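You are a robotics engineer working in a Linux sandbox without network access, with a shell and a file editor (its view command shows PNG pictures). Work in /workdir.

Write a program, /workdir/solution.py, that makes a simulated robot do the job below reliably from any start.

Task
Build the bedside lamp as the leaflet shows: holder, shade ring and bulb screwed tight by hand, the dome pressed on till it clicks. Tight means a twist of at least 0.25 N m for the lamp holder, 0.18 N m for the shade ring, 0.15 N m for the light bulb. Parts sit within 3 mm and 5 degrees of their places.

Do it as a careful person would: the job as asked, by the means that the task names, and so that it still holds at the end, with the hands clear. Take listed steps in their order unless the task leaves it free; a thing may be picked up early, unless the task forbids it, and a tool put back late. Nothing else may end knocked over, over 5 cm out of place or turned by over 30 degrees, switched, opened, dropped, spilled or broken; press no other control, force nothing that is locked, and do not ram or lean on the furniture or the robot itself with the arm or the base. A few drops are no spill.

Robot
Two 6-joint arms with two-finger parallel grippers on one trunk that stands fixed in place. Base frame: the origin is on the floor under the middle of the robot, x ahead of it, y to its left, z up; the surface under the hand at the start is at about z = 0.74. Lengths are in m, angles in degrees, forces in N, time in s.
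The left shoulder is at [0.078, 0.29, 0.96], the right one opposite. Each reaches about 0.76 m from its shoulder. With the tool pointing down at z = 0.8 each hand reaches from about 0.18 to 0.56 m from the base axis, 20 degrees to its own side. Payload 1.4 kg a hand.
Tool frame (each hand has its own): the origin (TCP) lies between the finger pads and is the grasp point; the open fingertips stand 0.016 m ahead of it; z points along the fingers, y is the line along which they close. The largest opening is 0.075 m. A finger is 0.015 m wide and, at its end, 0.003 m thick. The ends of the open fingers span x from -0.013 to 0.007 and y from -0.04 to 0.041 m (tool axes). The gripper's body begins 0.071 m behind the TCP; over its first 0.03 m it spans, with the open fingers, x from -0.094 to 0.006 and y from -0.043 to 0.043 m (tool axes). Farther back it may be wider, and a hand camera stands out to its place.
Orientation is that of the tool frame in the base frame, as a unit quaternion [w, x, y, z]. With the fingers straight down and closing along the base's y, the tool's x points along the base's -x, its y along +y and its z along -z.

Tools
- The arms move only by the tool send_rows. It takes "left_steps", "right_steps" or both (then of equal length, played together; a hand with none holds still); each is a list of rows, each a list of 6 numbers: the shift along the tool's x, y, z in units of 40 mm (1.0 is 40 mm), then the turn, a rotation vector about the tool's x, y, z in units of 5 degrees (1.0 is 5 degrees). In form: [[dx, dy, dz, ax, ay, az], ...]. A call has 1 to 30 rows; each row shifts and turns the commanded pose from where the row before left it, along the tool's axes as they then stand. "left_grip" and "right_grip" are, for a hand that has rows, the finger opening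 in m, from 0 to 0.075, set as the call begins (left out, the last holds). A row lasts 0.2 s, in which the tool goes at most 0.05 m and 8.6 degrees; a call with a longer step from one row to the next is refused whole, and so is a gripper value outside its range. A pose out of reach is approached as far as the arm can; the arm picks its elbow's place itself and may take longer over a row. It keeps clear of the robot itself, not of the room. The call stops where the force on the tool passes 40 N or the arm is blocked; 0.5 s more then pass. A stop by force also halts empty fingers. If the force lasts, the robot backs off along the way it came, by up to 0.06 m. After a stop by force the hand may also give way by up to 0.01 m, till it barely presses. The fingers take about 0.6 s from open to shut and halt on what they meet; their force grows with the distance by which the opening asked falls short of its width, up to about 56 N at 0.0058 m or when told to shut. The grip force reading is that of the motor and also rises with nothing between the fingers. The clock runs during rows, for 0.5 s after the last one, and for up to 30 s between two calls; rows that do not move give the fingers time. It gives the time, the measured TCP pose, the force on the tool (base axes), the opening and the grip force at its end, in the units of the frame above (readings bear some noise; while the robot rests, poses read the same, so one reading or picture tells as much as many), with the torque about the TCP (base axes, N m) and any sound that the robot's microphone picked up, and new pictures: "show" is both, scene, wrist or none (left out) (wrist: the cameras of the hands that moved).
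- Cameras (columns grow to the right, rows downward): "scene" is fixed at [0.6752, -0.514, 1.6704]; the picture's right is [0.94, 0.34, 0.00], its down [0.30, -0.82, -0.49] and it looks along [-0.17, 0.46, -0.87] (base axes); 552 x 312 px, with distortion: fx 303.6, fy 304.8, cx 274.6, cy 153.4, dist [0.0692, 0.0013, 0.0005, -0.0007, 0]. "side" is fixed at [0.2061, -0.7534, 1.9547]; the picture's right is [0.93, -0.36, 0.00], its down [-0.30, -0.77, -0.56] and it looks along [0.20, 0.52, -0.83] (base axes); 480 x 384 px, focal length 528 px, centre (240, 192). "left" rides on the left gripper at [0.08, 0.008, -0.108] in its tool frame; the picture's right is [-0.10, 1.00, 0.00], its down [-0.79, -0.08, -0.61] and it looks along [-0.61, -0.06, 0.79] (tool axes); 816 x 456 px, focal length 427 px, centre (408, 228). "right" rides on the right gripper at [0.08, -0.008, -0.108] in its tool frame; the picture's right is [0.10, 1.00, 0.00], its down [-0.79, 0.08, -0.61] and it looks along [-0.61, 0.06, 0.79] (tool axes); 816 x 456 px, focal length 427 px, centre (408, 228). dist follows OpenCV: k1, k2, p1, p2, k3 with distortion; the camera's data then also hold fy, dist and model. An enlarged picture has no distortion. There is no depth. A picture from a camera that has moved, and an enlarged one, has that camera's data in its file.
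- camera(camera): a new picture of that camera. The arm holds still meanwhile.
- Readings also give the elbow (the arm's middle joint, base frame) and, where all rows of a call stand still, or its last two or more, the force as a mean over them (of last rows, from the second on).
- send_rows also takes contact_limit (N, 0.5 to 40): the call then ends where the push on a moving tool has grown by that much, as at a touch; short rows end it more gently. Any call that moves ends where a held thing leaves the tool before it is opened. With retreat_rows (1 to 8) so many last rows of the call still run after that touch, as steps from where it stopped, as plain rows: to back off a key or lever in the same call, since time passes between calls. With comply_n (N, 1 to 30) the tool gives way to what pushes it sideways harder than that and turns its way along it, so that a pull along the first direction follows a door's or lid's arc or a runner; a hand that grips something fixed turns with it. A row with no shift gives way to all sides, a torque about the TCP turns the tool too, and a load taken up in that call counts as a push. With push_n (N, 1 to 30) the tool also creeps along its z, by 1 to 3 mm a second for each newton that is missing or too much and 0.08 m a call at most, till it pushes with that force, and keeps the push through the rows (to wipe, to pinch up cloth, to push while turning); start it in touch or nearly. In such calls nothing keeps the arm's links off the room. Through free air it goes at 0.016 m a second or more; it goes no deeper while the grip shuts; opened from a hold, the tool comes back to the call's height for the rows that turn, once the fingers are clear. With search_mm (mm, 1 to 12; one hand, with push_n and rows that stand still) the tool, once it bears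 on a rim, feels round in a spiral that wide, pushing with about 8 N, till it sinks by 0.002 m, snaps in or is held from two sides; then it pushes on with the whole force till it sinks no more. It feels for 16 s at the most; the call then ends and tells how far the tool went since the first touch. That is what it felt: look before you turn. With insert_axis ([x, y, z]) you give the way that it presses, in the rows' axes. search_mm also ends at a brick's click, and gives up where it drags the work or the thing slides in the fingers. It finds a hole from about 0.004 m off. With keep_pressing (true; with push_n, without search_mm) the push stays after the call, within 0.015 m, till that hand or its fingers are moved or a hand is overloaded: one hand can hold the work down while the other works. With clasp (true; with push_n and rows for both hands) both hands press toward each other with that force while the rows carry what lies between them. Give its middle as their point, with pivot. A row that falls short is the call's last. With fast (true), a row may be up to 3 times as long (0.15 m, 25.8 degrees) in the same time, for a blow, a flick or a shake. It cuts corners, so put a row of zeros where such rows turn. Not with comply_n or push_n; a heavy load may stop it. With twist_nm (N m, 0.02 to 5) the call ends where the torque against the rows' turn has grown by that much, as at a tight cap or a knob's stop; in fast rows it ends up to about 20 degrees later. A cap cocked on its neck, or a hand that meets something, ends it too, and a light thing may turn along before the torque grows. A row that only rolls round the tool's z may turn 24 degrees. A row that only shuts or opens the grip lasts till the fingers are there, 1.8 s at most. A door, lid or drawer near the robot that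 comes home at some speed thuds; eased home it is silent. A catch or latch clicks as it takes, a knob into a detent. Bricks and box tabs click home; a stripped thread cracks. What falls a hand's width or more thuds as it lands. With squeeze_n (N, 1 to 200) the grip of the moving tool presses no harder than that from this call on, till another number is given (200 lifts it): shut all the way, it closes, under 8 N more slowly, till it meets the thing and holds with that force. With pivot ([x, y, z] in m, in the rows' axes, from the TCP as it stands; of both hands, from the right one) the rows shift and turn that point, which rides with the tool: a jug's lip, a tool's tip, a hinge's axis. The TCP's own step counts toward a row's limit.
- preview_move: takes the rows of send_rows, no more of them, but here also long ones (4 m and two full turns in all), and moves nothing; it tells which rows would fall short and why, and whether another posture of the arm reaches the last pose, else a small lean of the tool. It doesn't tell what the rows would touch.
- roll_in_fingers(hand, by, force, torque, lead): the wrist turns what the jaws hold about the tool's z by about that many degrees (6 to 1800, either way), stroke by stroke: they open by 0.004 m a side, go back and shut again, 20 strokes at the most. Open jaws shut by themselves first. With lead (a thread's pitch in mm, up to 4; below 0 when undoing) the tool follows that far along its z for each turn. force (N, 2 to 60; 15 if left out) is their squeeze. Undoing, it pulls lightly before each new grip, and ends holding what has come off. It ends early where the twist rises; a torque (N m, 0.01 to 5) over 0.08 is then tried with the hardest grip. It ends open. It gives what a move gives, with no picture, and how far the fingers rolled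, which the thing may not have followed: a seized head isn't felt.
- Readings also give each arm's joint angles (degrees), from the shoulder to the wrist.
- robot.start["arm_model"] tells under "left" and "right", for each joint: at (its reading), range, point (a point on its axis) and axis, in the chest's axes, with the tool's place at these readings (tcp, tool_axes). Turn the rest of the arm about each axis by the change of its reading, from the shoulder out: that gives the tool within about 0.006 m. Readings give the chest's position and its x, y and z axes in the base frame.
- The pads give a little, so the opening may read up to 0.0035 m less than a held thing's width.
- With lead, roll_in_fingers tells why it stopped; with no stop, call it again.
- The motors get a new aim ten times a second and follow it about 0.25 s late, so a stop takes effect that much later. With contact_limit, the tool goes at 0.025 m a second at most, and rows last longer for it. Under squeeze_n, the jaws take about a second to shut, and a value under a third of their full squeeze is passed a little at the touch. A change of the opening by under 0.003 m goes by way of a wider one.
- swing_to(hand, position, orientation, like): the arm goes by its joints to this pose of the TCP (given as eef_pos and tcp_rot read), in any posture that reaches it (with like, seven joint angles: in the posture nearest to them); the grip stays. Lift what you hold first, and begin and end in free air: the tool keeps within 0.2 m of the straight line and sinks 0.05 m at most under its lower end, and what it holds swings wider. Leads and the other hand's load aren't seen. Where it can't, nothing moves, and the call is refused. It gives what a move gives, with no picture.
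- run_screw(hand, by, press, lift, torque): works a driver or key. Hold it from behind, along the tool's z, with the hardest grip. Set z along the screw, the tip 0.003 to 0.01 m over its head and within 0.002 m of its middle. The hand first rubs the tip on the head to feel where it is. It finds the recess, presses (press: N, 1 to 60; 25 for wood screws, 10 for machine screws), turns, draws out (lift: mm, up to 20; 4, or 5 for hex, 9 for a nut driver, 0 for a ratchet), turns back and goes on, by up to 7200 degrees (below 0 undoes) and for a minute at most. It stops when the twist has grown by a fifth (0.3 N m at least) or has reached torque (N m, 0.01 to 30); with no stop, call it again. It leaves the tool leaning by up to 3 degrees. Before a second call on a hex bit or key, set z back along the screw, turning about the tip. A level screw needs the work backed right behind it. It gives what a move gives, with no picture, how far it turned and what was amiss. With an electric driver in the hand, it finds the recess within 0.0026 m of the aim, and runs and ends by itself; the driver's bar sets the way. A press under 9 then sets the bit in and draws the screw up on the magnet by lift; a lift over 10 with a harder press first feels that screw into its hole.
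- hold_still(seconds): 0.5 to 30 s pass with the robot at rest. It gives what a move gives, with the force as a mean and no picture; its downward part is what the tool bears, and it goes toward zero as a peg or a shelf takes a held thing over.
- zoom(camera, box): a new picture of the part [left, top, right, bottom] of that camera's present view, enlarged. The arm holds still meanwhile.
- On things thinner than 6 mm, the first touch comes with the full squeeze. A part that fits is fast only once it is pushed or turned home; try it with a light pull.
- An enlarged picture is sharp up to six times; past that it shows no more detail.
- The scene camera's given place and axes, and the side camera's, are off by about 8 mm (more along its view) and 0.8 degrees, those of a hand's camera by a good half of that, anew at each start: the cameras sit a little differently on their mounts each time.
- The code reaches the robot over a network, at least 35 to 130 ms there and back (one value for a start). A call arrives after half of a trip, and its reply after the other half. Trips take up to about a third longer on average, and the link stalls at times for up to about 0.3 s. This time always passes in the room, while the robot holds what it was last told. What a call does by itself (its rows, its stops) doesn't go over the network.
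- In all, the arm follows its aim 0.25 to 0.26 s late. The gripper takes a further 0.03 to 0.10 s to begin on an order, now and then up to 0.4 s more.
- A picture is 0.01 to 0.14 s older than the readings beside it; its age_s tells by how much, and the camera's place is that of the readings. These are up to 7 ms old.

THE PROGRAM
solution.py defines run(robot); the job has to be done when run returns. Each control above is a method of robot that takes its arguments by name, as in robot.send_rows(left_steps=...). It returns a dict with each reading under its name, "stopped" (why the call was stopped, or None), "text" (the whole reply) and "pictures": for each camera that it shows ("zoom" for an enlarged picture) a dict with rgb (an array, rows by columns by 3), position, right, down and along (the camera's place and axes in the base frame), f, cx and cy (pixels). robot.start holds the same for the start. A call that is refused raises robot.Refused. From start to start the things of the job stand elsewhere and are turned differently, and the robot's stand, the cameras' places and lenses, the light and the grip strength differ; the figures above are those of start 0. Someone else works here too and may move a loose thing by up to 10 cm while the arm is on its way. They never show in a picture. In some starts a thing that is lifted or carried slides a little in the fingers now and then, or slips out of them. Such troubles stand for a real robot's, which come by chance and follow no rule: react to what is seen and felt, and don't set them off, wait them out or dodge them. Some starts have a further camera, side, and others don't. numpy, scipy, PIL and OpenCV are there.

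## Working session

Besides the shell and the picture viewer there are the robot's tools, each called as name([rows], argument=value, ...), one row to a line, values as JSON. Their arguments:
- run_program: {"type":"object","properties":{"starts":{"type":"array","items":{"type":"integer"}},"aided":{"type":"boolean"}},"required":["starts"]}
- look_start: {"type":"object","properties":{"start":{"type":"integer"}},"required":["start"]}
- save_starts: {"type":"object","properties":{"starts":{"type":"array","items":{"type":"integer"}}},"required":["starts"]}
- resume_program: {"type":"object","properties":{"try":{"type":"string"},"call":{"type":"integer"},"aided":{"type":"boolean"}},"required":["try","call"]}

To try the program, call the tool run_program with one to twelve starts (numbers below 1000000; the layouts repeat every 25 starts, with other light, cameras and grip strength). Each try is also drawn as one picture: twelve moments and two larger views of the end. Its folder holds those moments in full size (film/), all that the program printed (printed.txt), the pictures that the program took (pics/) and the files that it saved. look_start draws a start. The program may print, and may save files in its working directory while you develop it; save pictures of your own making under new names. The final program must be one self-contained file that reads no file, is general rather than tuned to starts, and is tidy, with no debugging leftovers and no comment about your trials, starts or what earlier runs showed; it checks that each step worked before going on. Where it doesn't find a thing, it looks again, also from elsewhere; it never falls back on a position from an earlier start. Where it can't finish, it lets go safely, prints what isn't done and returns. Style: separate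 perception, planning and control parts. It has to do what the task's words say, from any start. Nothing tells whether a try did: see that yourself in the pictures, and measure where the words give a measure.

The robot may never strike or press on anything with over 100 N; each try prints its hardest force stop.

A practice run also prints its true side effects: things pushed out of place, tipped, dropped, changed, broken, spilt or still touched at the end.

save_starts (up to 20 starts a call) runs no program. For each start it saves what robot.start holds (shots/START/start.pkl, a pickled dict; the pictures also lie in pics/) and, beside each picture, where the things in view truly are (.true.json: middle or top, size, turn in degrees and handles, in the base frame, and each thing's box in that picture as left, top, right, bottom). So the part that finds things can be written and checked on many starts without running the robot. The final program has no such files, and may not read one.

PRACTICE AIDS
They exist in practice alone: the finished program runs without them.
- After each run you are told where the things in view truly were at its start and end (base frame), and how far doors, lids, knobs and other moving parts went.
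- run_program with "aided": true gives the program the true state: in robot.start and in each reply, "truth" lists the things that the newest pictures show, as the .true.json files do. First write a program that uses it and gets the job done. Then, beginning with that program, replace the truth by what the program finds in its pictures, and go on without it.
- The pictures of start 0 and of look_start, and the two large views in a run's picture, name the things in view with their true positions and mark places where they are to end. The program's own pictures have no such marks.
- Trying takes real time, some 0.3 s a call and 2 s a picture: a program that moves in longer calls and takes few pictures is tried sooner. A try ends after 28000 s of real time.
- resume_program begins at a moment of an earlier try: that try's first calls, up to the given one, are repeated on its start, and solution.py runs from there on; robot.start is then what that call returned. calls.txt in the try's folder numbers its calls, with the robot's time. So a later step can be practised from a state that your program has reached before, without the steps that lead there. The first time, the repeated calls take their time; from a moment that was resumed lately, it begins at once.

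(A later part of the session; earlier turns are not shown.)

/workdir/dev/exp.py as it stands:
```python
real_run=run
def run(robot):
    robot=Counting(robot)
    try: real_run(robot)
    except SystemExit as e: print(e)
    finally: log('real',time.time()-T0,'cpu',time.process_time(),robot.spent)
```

```bash
cd /workdir; grep -vE "inhand|CREEP|  lamp |settled" runs/041_start11/log.txt | awk '/^SEAT collar/{p=1} p' | head -48 | cut -c1-250; grep -E "^DRAG|^REACH" runs/041_start11/log.txt | cut -c1-150
```

```text
SEAT collar 0.38 t 317.8 foot [592. -43. 740.] tilt 0 yaw -21.0; collar [469. 301. 740.] tilt 0 yaw -169.0; collar [592. -44. 776.] tilt 0 yaw 139.0
REACH sleeve left cost 0.0 q [15.1 45.  81.3 23.1 89.   0.2] t 324.1
  refit sleeve [ 0.3 -0.2 -0.3] 0.93 173
  refit sleeve [ 0.2 -0.2  0.4] 0.88 205
  at [-2.2  0.7 -2.8] t 336.9 F [-4.8, 1.6, 0.5] M [-0.06, 0.0, -0.01] gap 0.046 
  up [-0.8 -0.  34.2] strain [ 0.2 -0.3 -0.8 -0.   0.2  0.1] t 342.2 F [-0.2, -0.1, -3.3] M [0.01, -0.03, 0.04] gap 0.023 
DRAG left [583.3 -43.5 740. ] [333.3  86.5 740. ] 37
REACH foot left cost 0.6 q [30.4 53.5 66.  15.3 78.6 -9.8] t 375.8
  refit foot [-0.9  0.1 -0.3] 0.83 328
  refit foot [-0.9  1.2  0.5] 0.75 374
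  at [ 0.8 -0.4 -0.3] t 384.1 F [-1.2, 1.4, 1.0] M [0.05, 0.04, -0.01] gap 0.032 
TROUBLE sleeve the fingers missed the foot t 386.1 367.9 ['build:2108', 'perform:2056', 'bring_near:1828', 'drag:1855', 'take:1755']
credit [('bead', np.float64(0.79)), ('spacer', np.float64(0.83)), ('ring', np.float64(0.91)), ('collar', np.float64(0.79)), ('holder', np.float64(0.86)), ('dome', np.float64(1.02)), ('shade', np.float64(0.62)), ('bulb', np.float64(0.91)), ('stand', n
STOCK missing [] bead[-10.1   0.8   0. ] spacer[-9.7  0.9  0. ] ring[-9.7  1.2  0. ] collar[-11.1   1.4   0. ] holder[-9.1  0.4  0. ] dome[-9.3  0.6  0. ] shade[-10.    1.9   0. ] bulb[-9.5  0.   0. ] stand[-9.9  1.2  0. ] sleeve[-163.  234.    0.] f
DRAG left [581.7 -41.1 740. ] [321.7  68.9 740. ] 37
REACH foot left cost 1.8 q [ 27.   49.3  74.7   6.7  65.9 -18.2] t 489.3
  refit foot [ 1.  -4.3 -1.8] 0.72 193
  refit foot [-1.   0.9  1.2] 0.69 295
  at [-0.7  0.1 -0.2] t 498.1 F [-5.2, 2.7, 0.8] M [-0.04, -0.05, -0.03] gap 0.0321 
  dragged [-9.5 -2.5  0. ] -0.14 [ 1.1 -0.6] [-0.3  0.6 -0.5 -1.4  0.2  0.5] t 501.9 F [-9.0, 4.7, 3.5] M [0.19, -0.34, 0.07] gap 0.0096  foot [592. -43. 740.] tilt 0 yaw -21.0
  dragged [-14.7  -7.8   0. ] 0.08 [ 2.1 -0.1] [-1.1  1.1 -0.6 -3.5  1.4  0.5] t 503.8 F [-13.0, 3.2, 4.8] M [0.47, -0.43, 0.13] gap 0.0097  foot [595. -49. 740.] tilt 1 yaw -14.0
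  dragged [-16.9 -17.7   0. ] -2.71 [2.3 2. ] [-2.   0.8 -0.7 -3.5  4.8 -0.1] t 506.6 F [-10.8, 0.9, 4.0] M [0.18, -0.33, 0.03] gap 0.0096  foot [600. -55. 739.] tilt 1 yaw -7.0
  dragged [-19.4 -27.3   0. ] -2.57 [2.1 2.1] [-4.   0.3 -0.6 -3.4  7.4 -1.3] t 509.7 F [-11.9, -3.0, 1.3] M [0.1, -0.08, -0.03] gap 0.0096  foot [609. -44. 739.] tilt 1 yaw -7.0
  dragged [-2.1 -4.9  0. ] -4.18 [0.8 0.8] [-4.4  0.  -0.8 -2.3  7.1 -2.9] t 513.0 F [-12.7, -6.0, 1.5] M [0.01, -0.02, 0.17] gap 0.0096  foot [633.  -6. 740.] tilt 0 yaw -4.0
  dragged [6.4 8.3 0. ] -3.51 [-0.2  0.6] [-3.4 -0.6 -0.6 -1.4  7.3 -2.8] t 514.9 F [4.4, -10.2, -1.7] M [-0.11, 0.12, 0.08] gap 0.0096  foot [641.  18. 740.] tilt 0 yaw -5.0
  dragged [6.6 0.9 0. ] -3.43 [-1.4 -0.1] [-3.2 -1.3 -0.3  0.1  6.5 -2.5] t 516.4 F [5.7, -9.0, -4.0] M [-0.18, 0.06, 0.06] gap 0.0096  foot [641.  20. 740.] tilt 0 yaw -5.0
  dragged [6.5 9.9 0. ] -3.22 [-1.1 -1.8] [-2.9 -1.4 -0.3  0.4  4.2 -1.6] t 518.4 F [9.4, -9.7, -4.2] M [-0.06, 0.1, 0.11] gap 0.0096  foot [642.  50. 740.] tilt 0 yaw -5.0
  dragged [3.4 4.5 0. ] -3.23 [-0.8 -1. ] [-2.8 -1.6 -0.3  0.5  3.1 -0.7] t 519.7 F [6.8, -9.1, -4.8] M [-0.02, -0.07, 0.09] gap 0.0096  foot [640.  55. 740.] tilt 0 yaw -6.0
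  dragged [ 0.6 -0.5  0. ] -3.34 [0.1 0.1] [-2.8 -2.   0.1  0.6  3.  -0.6] t 521.3 F [9.5, -9.6, -4.5] M [-0.04, -0.05, -0.05] gap 0.0096  foot [637.  60. 740.] tilt 0 yaw -8.0
  dragged [2.4 7.5 0. ] -2.97 [0.2 0. ] [-2.1 -2.  -0.2  1.   2.6 -0.8] t 523.4 F [8.2, -6.8, -5.9] M [-0.03, 0.14, 0.07] gap 0.0096  foot [629.  89. 740.] tilt 0 yaw -7.0
  dragged [3.8 4.5 0. ] -2.87 [-0.1 -0.3] [-1.9 -2.3  0.2  1.1  1.7 -0.8] t 525.1 F [9.0, -6.5, -5.1] M [-0.07, 0.1, 0.15] gap 0.0096  foot [621. 107. 740.] tilt 0 yaw -7.0
  dragged [3.  8.1 0. ] -2.78 [-0.6 -1.1] [-1.5 -2.2 -0.2  1.6  0.4 -0.5] t 526.7 F [10.7, -6.1, -6.3] M [-0.1, 0.17, 0.06] gap 0.0096  foot [610. 121. 740.] tilt 0 yaw -7.0
  dragged [2.8 8.6 0. ] -2.65 [-0.6 -1.3] [-1.2 -2.1 -0.7  1.9 -0.8  0.1] t 528.2 F [10.6, -4.4, -6.8] M [0.02, 0.13, 0.07] gap 0.0096  foot [600. 131. 740.] tilt 0 yaw -8.0
  dragged [3. 6. 0.] -2.6 [-0.4 -1.1] [-1.  -2.2 -0.6  1.9 -1.7  0.4] t 529.7 F [9.0, -3.5, -7.2] M [0.02, 0.04, 0.07] gap 0.0096  foot [590. 139. 740.] tilt 0 yaw -8.0
  dragged [0.8 3.7 0. ] -2.28 [-0.  -0.6] [-0.8 -2.2 -0.6  1.8 -2.1  0.5] t 531.2 F [9.5, -3.9, -7.7] M [0.05, 0.06, 0.0] gap 0.0096  foot [578. 147. 740.] tilt 0 yaw -9.0
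  dragged [-1.  1.  0.] -2.61 [ 0.4 -0.3] [-0.8 -2.3 -0.4  1.2 -2.   0.8] t 532.6 F [8.4, -3.6, -8.5] M [0.05, 0.0, 0.03] gap 0.0096  foot [567. 154. 740.] tilt 0 yaw -10.0
  dragged [-2.1 -1.1  0. ] -2.62 [0.7 0.1] [-0.9 -2.4 -0.3  0.9 -1.8  0.6] t 534.1 F [8.9, -3.6, -7.8] M [0.02, 0.03, 0.05] gap 0.0096  foot [556. 162. 740.] tilt 0 yaw -10.0
  dragged [-0.3  1.7  0. ] -2.6 [ 0.7 -0.1] [-0.8 -2.5 -0.1  0.5 -1.8  0.5] t 536.2 F [8.9, -3.8, -8.8] M [-0.01, 0.05, 0.04] gap 0.0096  foot [538. 175. 740.] tilt 0 yaw -10.0
  dragged [-1.8  4.1  0. ] -2.47 [ 0.5 -0.4] [-0.5 -2.4 -0.4  0.5 -2.1  0.3] t 538.1 F [8.4, -2.7, -9.0] M [0.0, 0.16, 0.03] gap 0.0096  foot [516. 188. 740.] tilt 0 yaw -10.0
  dragged [-1.   3.8  0. ] -2.4 [ 0.4 -0.7] [-0.5 -2.3 -0.7  0.6 -2.9  0.1] t 539.8 F [8.1, -2.6, -9.0] M [-0.05, 0.09, 0.1] gap 0.0096  foot [497. 198. 740.] tilt 0 yaw -9.0
  dragged [3.1 4.7 0. ] -2.36 [-0.  -0.9] [-0.3 -2.5 -0.2  0.4 -3.7  0.3] t 541.5 F [8.1, -0.4, -9.3] M [-0.08, 0.05, 0.06] gap 0.0096  foot [491. 198. 740.] tilt 0 yaw -10.0
  dragged [-0.1  4.6  0. ] -2.23 [-0.1 -0.8] [-0.1 -2.4 -0.5  0.4 -4.3  0.5] t 543.2 F [7.9, 0.4, -9.4] M [0.01, 0.03, -0.01] gap 0.0096  foot [478. 199. 740.] tilt 0 yaw -10.0
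  dragged [-0.7  5.2  0. ] -2.13 [ 0.3 -0.7] [ 0.2 -2.3 -0.5 -0.1 -4.7  0.7] t 545.3 F [7.1, 1.3, -10.1] M [0.0, 0.05, 0.0] gap 0.0096  foot [458. 200. 740.] tilt 0 yaw -10.0
  dragged [-1.6  3.2  0. ] -1.94 [ 0.3 -0.4] [ 0.4 -2.2 -0.8 -0.1 -5.   0.7] t 547.3 F [8.0, 1.9, -9.5] M [-0.01, 0.07, -0.11] gap 0.0096  foot [437. 198. 740.] tilt 0 yaw -10.0
  dragged [-2.9  1.5  0. ] -1.73 [ 0.8 -0.4] [ 0.4 -2.1 -0.8 -1.  -5.1  0.7] t 549.2 F [6.0, 1.8, -10.3] M [0.08, -0.05, -0.02] gap 0.0096  foot [416. 196. 740.] tilt 0 yaw -10.0
  dragged [-3.8 -0.2  0. ] -1.67 [ 0.8 -0.3] [ 0.3 -1.9 -0.8 -1.9 -5.1  0.8] t 550.7 F [5.7, 0.4, -11.1] M [0.08, 0.0, 0.02] gap 0.0096  foot [405. 194. 740.] tilt 0 yaw -11.0
  dragged [-1.7  3.   0. ] -1.37 [ 0.4 -0.4] [ 0.6 -1.8 -0.8 -2.5 -5.   1. ] t 552.6 F [6.0, 2.9, -10.4] M [-0.02, -0.01, -0.09] gap 0.0096  foot [387. 188. 739.] tilt 1 yaw -11.0
  dragged [-2.1  2.3  0. ] -1.64 [ 0.  -0.6] [ 0.8 -1.6 -0.9 -3.1 -4.8  1.9] t 554.5 F [6.5, 2.9, -10.6] M [0.11, -0.12, -0.11] gap 0.0096  foot [366. 177. 737.] tilt 2 yaw -11.0
DRAG left [696.4  -7.8 740. ] [586.4 -37.8 740. ] 9
REACH foot left cost 2.4 q [25.8 62.1 53.6  2.7 89.   1.6] t 120.2
REACH cover left cost 0.6 q [ 6.2 61.  60.1  7.5 89.2  0.1] t 160.4
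REACH collar left cost 0.6 q [-13.6  16.8 136.8 -15.2  89.9   0.4] t 262.7
REACH sleeve left cost 0.0 q [15.1 45.  81.3 23.1 89.   0.2] t 324.1
DRAG left [583.3 -43.5 740. ] [333.3  86.5 740. ] 37
REACH foot left cost 0.6 q [30.4 53.5 66.  15.3 78.6 -9.8] t 375.8
DRAG left [581.7 -41.1 740. ] [321.7  68.9 740. ] 37
REACH foot left cost 1.8 q [ 27.   49.3  74.7   6.7  65.9 -18.2] t 489.3
REACH sleeve left cost 0.0 q [-14.7  15.5 127.8   1.6  93.3   0.1] t 581.8
REACH sleeve left cost 0.0 q [ 19.5  11.6 133.8   4.   88.7   1.2] t 744.5
REACH sleeve left cost 0.0 q [ 19.5  12.4 134.    3.6  88.7   1. ] t 990.6
```

View /workdir/runs/041_start11/film.png

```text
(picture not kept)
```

```bash
cd /workdir; ls; wc -l src/*; cat build.sh; cat src/a_head.py
```

```text
build.sh
dev
pics
runs
shots
solution.py
src
start0
view
   385 src/a_head.py
   521 src/b_see.py
   303 src/c_plan.py
   242 src/d_move.py
   674 src/e_job.py
  2125 total
#!/bin/bash
cd /workdir
if [ "$1" = final ]; then cat src/*.py | grep -v "#dev$" > solution.py; else cat src/*.py dev/harness.py ${@:-dev/exp.py} > solution.py; fi
python -c "exec(open('/workdir/solution.py').read())"
"""Builds the bedside lamp with two arms.

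The file has four parts: geometry, perception, planning and control, followed by the job itself.
Lengths are in metres and angles in radians unless a name or a comment says otherwise.
"""
from functools import partial

import cv2
import numpy as np
from scipy.sparse import coo_matrix
from scipy.sparse.csgraph import dijkstra
from scipy.spatial import ConvexHull, cKDTree
from scipy.spatial.transform import Rotation

MM = 0.001
DEG = np.pi / 180
TABLE = 0.74
UP = np.array([0.0, 0.0, 1.0])
SIDES = ("left", "right")


class Trouble(Exception):
    """A step did not work out."""


# ======================================================================================
# Geometry
# ======================================================================================

def turn(vector):
    """Rotation matrix (or matrices) of a rotation vector."""
    vector = np.asarray(vector, float)
    return Rotation.from_rotvec(vector.reshape(-1, 3)).as_matrix().reshape(vector.shape[:-1] + (3, 3))


def turn_vector(matrix):
    """Rotation vector(s) of a rotation matrix."""
    return Rotation.from_matrix(matrix.reshape(-1, 3, 3)).as_rotvec().reshape(matrix.shape[:-2] + (3,))


def unit(vector):
    return vector / np.maximum(np.linalg.norm(vector, axis=-1, keepdims=True), 1e-12)


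def length(vector):
    return np.linalg.norm(vector, axis=-1)


def apply(matrix, vector):
    return (matrix @ np.asarray(vector)[..., None])[..., 0]


def inverse(matrix):
    return np.swapaxes(matrix, -1, -2)


def turn_onto(source, target):
    """The shortest rotation that takes one direction onto another."""
    axis = np.cross(source, target)
    return turn(unit(axis) * np.arctan2(length(axis), source @ target))


def angle_between(first, second):
    return np.arccos(np.clip(unit(first) @ unit(second), -1, 1))


def wrap(angle):
    return (angle + np.pi) % (2 * np.pi) - np.pi


def heading(angle):
    return np.array([np.cos(angle), np.sin(angle), 0.0])


def bearing(vector):
    return np.arctan2(vector[..., 1], vector[..., 0])


def grid(xs, ys, zs):
    return np.stack(np.meshgrid(xs, ys, zs), -1).reshape(-1, 3)


def tool_axes(yaw, pitch=0.0):
    """Tool pointing down, then pitched away from its camera's side, then yawed."""
    return turn(np.multiply.outer(yaw, UP)) @ turn(np.multiply.outer(pitch, [0, -1, 0])) @ np.diag([-1.0, 1, -1])


class Chain:
    """Kinematics of one arm. Every method takes one posture or an array of them."""

    JOINTS = [0, 1, 3, 4, 5, 6]

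    def __init__(self, model, chest_position, chest_axes):
        chest = np.array(chest_axes, float)
        self.points = np.array(model["point"])[self.JOINTS] @ chest + chest_position
        self.axes = unit(np.array(model["axis"])[self.JOINTS] @ chest)
        self.rest = np.array(model["at"])[self.JOINTS] * DEG
        self.limits = np.array(model["range"])[self.JOINTS].T * DEG
        self.tcp = np.array(model["tcp"]) @ chest + chest_position
        self.tool = turn(turn_vector((np.array(model["tool_axes"]) @ chest).T))
        self.cross = np.cross(np.eye(3), self.axes[:, None])

    def frames(self, joints):
        """The tool's position and axes, and each joint's point and axis."""
        angle = (joints - self.rest)[..., None, None]
        own = np.eye(3) + np.sin(angle) * self.cross + (1 - np.cos(angle)) * (self.cross @ self.cross)
        shape = joints.shape[:-1]
        rotation, point = np.broadcast_to(np.eye(3), shape + (3, 3)), np.broadcast_to(self.points[0], shape + (3,))
        points, axes = [], []
        for k, link in enumerate(np.diff(np.vstack([self.points, self.tcp]), axis=0)):
            points.append(point)
            axes.append(rotation @ self.axes[k])
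            rotation = rotation @ own[..., k, :, :]
            point = point + rotation @ link
        return point, rotation @ self.tool, np.stack(points, -2), np.stack(axes, -2)

    def pose(self, joints):
        return self.frames(joints)[:2]

    def mismatch(self, joints, position, rotation):
        """The step from the tool's pose to the given one, and the arm's Jacobian."""
        tcp, tool, points, axes = self.frames(joints)
        step = np.concatenate([position - tcp, turn_vector(rotation @ inverse(tool))], -1)
        return step, inverse(np.concatenate([np.cross(axes, tcp[..., None, :] - points), axes], -1))

    def solve(self, position, rotation, seed=None):
        """Joint angles for a pose, elbow up, and whether they reach it."""
        if seed is None:
            seed = np.broadcast_to(np.array([0, 30, 80, 45, 90, 0]) * DEG, np.shape(position)[:-1] + (6,)).copy()
            way, handed = bearing(position - self.points[0]), np.sign(self.axes[0, 2])
            seed[..., 0] = handed * way
            seed[..., 5] = handed * wrap(way - bearing(np.cross(rotation[..., 1], UP)))
        joints = np.broadcast_to(seed, np.shape(position)[:-1] + (6,))
        for _ in range(30):
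            step, jacobian = self.mismatch(joints, position, rotation)
            if np.abs(step).max() < 2e-5:
                break
            change = np.linalg.solve(inverse(jacobian) @ jacobian + 1e-5 * np.eye(6), inverse(jacobian) @ step[..., None])[..., 0]
            change *= np.minimum(1, 0.4 / np.maximum(np.abs(change).max(-1, keepdims=True), 1e-12))
            joints = np.clip(joints + change, self.limits[0] - 8 * DEG, self.limits[1] + 8 * DEG)
        return joints, np.abs(step).max(-1) < 2e-4

    def measured(self, reply, side):
        """Joint angles of a reply, sharpened with its finer reading of the tool's position."""
        joints = np.array(reply[side + "_joint angles"])[self.JOINTS] * DEG
        w, x, y, z = reply[side + "_tcp_rot"]
        step, jacobian = self.mismatch(joints, np.array(reply[side + "_eef_pos"]), Rotation.from_quat([x, y, z, w]).as_matrix())
        weighted = jacobian.T / np.repeat([0.1 * MM, 0.05 * DEG], 3) ** 2
        return joints + np.linalg.solve(weighted @ jacobian + np.eye(6) / (0.03 * DEG) ** 2, weighted @ step)


def arc(r, z, wide, high, first, last):
    angles = np.linspace(first, last, 14) * DEG
    return list(zip(r + wide * np.cos(angles), z + high * np.sin(angles)))


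class Shape:
    """A solid of revolution, given by its section as (radius, height) corners in millimetres."""

    GRAIN = 0.25 * MM

    def __init__(self, corners, colour):
        section = np.array(corners, float) * MM
        self.colour = colour
        self.radius, self.height = section.max(0)
        sides = np.roll(section, -1, 0) - section
        normals = unit(sides[:, ::-1] * [1, -1])
        before = np.roll(normals, 1, 0)
        sharp = (normals * before).sum(1) < np.cos(25 * DEG)
        first = np.where(sharp[:, None], normals, unit(normals + before))
        last = np.where(np.roll(sharp, -1)[:, None], normals, np.roll(first, -1, 0))
        skin = []
        for k in np.flatnonzero(section[:, 0] + np.roll(section[:, 0], -1) > 0):
            t = np.linspace(0, 1, int(40 * length(sides[k]) / max(self.radius, self.height)) + 2)[:, None]
            skin.append(np.hstack([section[k] + t * sides[k], first[k] + t * (last[k] - first[k])]))
        self.skin = np.vstack(skin)
        self.creases = section[sharp & (section[:, 0] > MM)]
        filled = np.zeros((int(self.height / self.GRAIN) + 9, int(self.radius / self.GRAIN) + 9), np.uint8)
        cv2.fillPoly(filled, [np.round((section / self.GRAIN + [0, 4]) * 16).astype(np.int32)], 1, shift=4)
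        self.solid = cv2.erode(filled, np.ones((3, 3), np.uint8)) > 0
        self.cloud = self._spread(self.skin[:, :2], 6 * MM)
        self.section = section

    @staticmethod
    def _spread(section, spacing):
        """Points over the surface, about a spacing apart."""
        kept = [section[0]]
        for point in section:
            if length(point - kept[-1]) > 0.8 * spacing:
                kept.append(point)
        rings = []
        for r, z in kept:
            angles = np.linspace(0, 2 * np.pi, int(np.clip(2 * np.pi * r / spacing, 6, 28)), endpoint=False) + z * 300
            rings.append(np.stack([r * np.cos(angles), r * np.sin(angles), np.full_like(angles, z)], 1))
        return np.vstack(rings)

    def hides(self, points, eye):
        """Which points the solid hides from the eye (all in the solid's own frame)."""
        rays = unit(eye - points)
        middle = UP * self.height / 2 - points
        nearest = (middle * rays).sum(1)
        half = np.sqrt(np.maximum(self.radius ** 2 + self.height ** 2 / 4 - (middle ** 2).sum(1) + nearest ** 2, 0))
        near = (half > 0) & (nearest + half > 0)
        start = np.maximum(nearest - half, 0.4 * MM)[near, None]
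        steps = start + np.maximum((nearest + half)[near, None] - start, 0) * np.linspace(0, 1, 70) ** 1.5
        along = points[near, None] + steps[..., None] * rays[near, None]
        row = np.clip(along[..., 2] / self.GRAIN + 4.5, 0, self.solid.shape[0] - 1).astype(int)
        column = np.clip(np.hypot(along[..., 0], along[..., 1]) / self.GRAIN + 0.5, 0, self.solid.shape[1] - 1).astype(int)
        hidden = np.zeros(len(points), bool)
        hidden[near] = self.solid[row, column].any(1)
        return hidden

    def edges(self, eye, count=72):
        """Visible points of the contour and the creases, with their normals across the sight line."""
        facing = bearing(eye)
        angles = facing + (np.arange(count) + 0.5) * 2 * np.pi / count
        r, z, nr, nz = self.skin.T
        level, sweep = nr * r + nz * (z - eye[2]), nr * np.hypot(eye[0], eye[1])
        grazing = level[:, None] - sweep[:, None] * np.cos(angles - facing)
        i, j = np.nonzero(grazing[:-1] * grazing[1:] < 0)
        share = (grazing[i, j] / (grazing[i, j] - grazing[i + 1, j]))[:, None]
        flank = np.abs(level) < np.abs(sweep)
        aside = np.arccos(level[flank] / sweep[flank])
        skin = np.vstack([self.skin[i] * (1 - share) + self.skin[i + 1] * share, self.skin[flank], self.skin[flank]])
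        around = np.concatenate([angles[j], facing + aside, facing - aside])
        outward = np.stack([np.cos(around), np.sin(around), 0 * around], 1)
        points, normals = [outward * skin[:, :1] + UP * skin[:, 1:2]], [outward * skin[:, 2:3] + UP * skin[:, 3:]]
        outward = np.stack([np.cos(angles), np.sin(angles), 0 * angles], 1)
        for r, z in self.creases:
            points.append(outward * r + UP * z)
            normals.append(np.cross(np.cross(UP, outward), points[-1] - eye))
        points, normals = np.vstack(points), np.vstack(normals)
        seen = ~self.hides(points, eye)
        return points[seen], normals[seen]

    def distance(self, points):
        """Distance from the cylinder that encloses the solid."""
        return np.maximum(length(points[..., :2]) - self.radius, np.abs(points[..., 2] - self.height / 2) - self.height / 2)


SHAPES = {
    "foot": Shape([(0, 0), (57.5, 0), (57.5, 15), (56, 16.5), (4.75, 16.5), (4.75, 140.5), (3.3, 142), (0, 142)], "grey"),
    "cover": Shape([(60, 0), (62.3, 0), (62.3, 16), (59.3, 19), (16, 20), (13, 23), (13, 34), (5.3, 34), (5.3, 14.5), (60, 14.5)], "dark"),
    "collar": Shape([(5.4, 0), (13, 0), (15, 2), (15, 9), (13, 11.1), (5.4, 11.1)], "brass"),
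    "sleeve": Shape([(5.4, 0), (11.8, 0), (11.8, 39.7), (11.3, 40), (5.4, 40)], "wood"),
    "bead": Shape([(5.4, 0)] + arc(8, 12, 11.8, 12, -90, 90) + [(5.4, 24)], "green"),
    "spacer": Shape([(5.4, 0), (21, 0), (22, 1), (22, 9), (21, 10.1), (5.4, 10.1)], "dark"),
    "holder": Shape([(0, 0), (23, 0), (23, 15.1), (18.3, 15.1), (18.5, 41.2), (17, 43.6), (14.8, 43.6), (14.8, 17), (0, 17)], "dark"),
    "shade": Shape([(19.4, 0), (52, 0), (55.2, 3.1), (70, 40), (66.9, 40), (51.9, 3), (19.4, 3)], "pale"),
    "ring": Shape([(19.1, 0), (24.6, 0), (24.6, 16), (19.1, 16)], "pale"),
    "bulb": Shape([(0, 0), (6, 0), (12.8, 6.2), (12.9, 20.5), (13.5, 21.5), (14.2, 27), (15.5, 32.2), (17.8, 38)] + arc(0, 53.7, 22.5, 22.5, -27, 90), "pale"),
    "dome": Shape([(0, 0), (62.3, 0), (66, 7)] + arc(0, 7, 70, 52.2, 0, 80) + [(11.8, 60.1), (7.8, 62.1), (7.8, 75), (6.8, 76), (0, 76)], "pale"),
    "stand": Shape([(0, 0), (26.9, 0), (26.9, 23.2), (13.6, 23.2), (13.6, 5), (0, 5)], "wood"),
}


class Thing:
    """A shape at a place: the middle of its underside, and its axis."""

    def __init__(self, name, position, axis=UP, shape=None):
        self.name, self.shape = name, shape or SHAPES[name]
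        self.position, self.axis = np.array(position, float), np.array(axis, float)

    @property
    def axes(self):
        return turn_onto(UP, self.axis)

    @property
    def middle(self):
        return self.at(self.shape.height / 2)

    @property
    def cloud(self):
        return self.shape.cloud @ self.axes.T + self.position

    def at(self, height):
        return self.position + self.axis * height

    def moved(self, position, axis=None):
        return Thing(self.name, position, self.axis if axis is None else axis, self.shape)

    def shifted(self, shift):
        return self.moved(self.position + shift)

    def carried(self, position, rotation):
        """This thing, given in a tool's frame, as it lies in the room."""
        return self.moved(position + rotation @ self.position, rotation @ self.axis)

    def within(self, position, rotation):
        """This thing as it lies in a tool's frame."""
        return self.moved((self.position - position) @ rotation, self.axis @ rotation)

    def hides(self, points, eye):
        axes = self.axes
        return self.shape.hides((points - self.position) @ axes, (eye - self.position) @ axes)


# Parts that can lie on their side, with the tilt at which they do (degrees), and those that are the same either way up.
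LYING = {"collar": 90, "sleeve": 90, "bead": 90, "spacer": 90, "holder": 99, "ring": 90, "bulb": 78.5}
REVERSIBLE = ("collar", "sleeve", "bead", "spacer", "ring")


def on_table(name, axis=UP):
    """A thing that rests on the table with that axis, its middle over the origin."""
    shape = SHAPES[name]
    lowest = (shape.section @ [-length(axis[:2]), axis[2]]).min()
    return Thing(name, UP * (TABLE - lowest) - axis * [1, 1, 0] * shape.height / 2, axis)


def lying_poses(name):
    yaws = np.arange(0, 180 if name in REVERSIBLE else 360, 15) * DEG if name in LYING else ()
    return [on_table(name, heading(yaw) * np.sin(LYING[name] * DEG) + UP * np.cos(LYING[name] * DEG)) for yaw in yaws]


class Block:
    """A convex piece of the gripper, in the tool's frame."""

    def __init__(self, corners):
        self.corners = np.array(corners, float) * MM
        planes = ConvexHull(self.corners).equations
        self.planes = planes[np.unique(planes.round(5), axis=0, return_index=True)[1]]

    @staticmethod
    def box(xs, ys, zs):
        return Block([(x, y, z) for x in xs for y in ys for z in zs])

    def distance(self, points):
        return (points @ self.planes[:, :3].T + self.planes[:, 3]).max(-1)

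    def hides(self, points, eye, grow):
        start = self.planes[:, :3] @ eye + self.planes[:, 3] - grow
        rate = (points - eye) @ self.planes[:, :3].T
        crossing = -start / np.where(np.abs(rate) < 1e-12, 1e-12, rate)
        return np.maximum(np.where(rate < 0, crossing, 0).max(1), 0) < np.minimum(np.where(rate >= 0, crossing, 1).min(1), 1)


# A finger's y is counted outward from its pad.
FINGER = [Block([(6, 0, 16), (-5.5, 0, 16), (6, 2.8, 16), (-5.5, 2.8, 16), (6, 0, -11), (6, 7.5, -11), (-28, 0, -11), (-28, 5, -11)]),
          Block([(6, 0, -11), (6, 7.5, -11), (-28, 0, -11), (-28, 5, -11), (7, 0, -71), (7, 28, -71), (7, 26, -56), (-90, 0, -71), (-90, 10, -71)])]
PALM = Block.box((-94, 7), (-46, 46), (-105, -71))
RACKS = Block.box((-94, 9), (-70, 70), (-105, -58))
WRIST = Block.box((-84, -4), (-40, 40), (-180, -105))
CAMERA = Block([(x, y, z) for x, z in ((0, -103), (98, -94), (112, -113), (78, -140), (0, -132)) for y in (-27, 27)])
FINGER_OUTLINE = np.array([(6.18, 25.88, -55.72), (5.92, 7.53, -11.09), (5.79, 2.69, 16.49), (5.71, 0, 15.49), (4.41, 0, 16.12),
                           (-5.16, 0, 16.02), (-17.02, 0, 3.01), (-25.95, 0, -10.23), (-41.46, 0, -33.17)]) * MM
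OPEN = 75 * MM


def from_pad(points, opening):
    """Tool-frame points as the nearer finger has them."""
    return np.stack([points[..., 0], np.abs(points[..., 1]) - opening / 2, points[..., 2]], -1)


class Gripper:
    """A hand at a pose, as something that stands in a camera's way."""

    def __init__(self, pose, opening, grow, blocks=(RACKS, WRIST, CAMERA)):
        self.pose, self.opening, self.grow, self.blocks = pose, opening, grow, blocks

    def hides(self, points, eye):
        tcp, tool = self.pose
        points, eye, pad = (points - tcp) @ tool, (eye - tcp) @ tool, np.array([0, self.opening / 2, 0])
        return np.any([block.hides(points, eye, self.grow) for block in self.blocks] +
                      [block.hides(points * flip - pad, eye * flip - pad, self.grow)
                       for block in FINGER for flip in ([1, 1, 1], [1, -1, 1])], 0)


def arm_balls(points):
    """Middles of balls, 45 mm in radius, that cover an arm from its base to its wrist, given its joints' points."""
    share = np.linspace(0, 1, 6)[:, None]
    links = [points[..., k, None, :] * (1 - share) + points[..., k + 1, None, :] * share for k in (1, 2, 3)]
    return np.concatenate([points[..., :1, :]] + links + [points[..., 5:, :]], -2)


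class Limb:
    """An arm, as something that stands in a camera's way."""

    def __init__(self, frames):
        tcp, tool, points, _ = frames
        self.balls = np.vstack([arm_balls(points), tcp + np.array([(-0.04, 0, -0.12), (-0.04, 0, -0.07), (0, 0, -0.02)]) @ tool.T])

    def hides(self, points, eye):
        rays, balls = points - eye, self.balls - eye
        along = np.clip(unit(rays) @ balls.T, 0, length(rays)[:, None])
        return (length(balls) ** 2 - along ** 2 < 0.045 ** 2).any(1)
```

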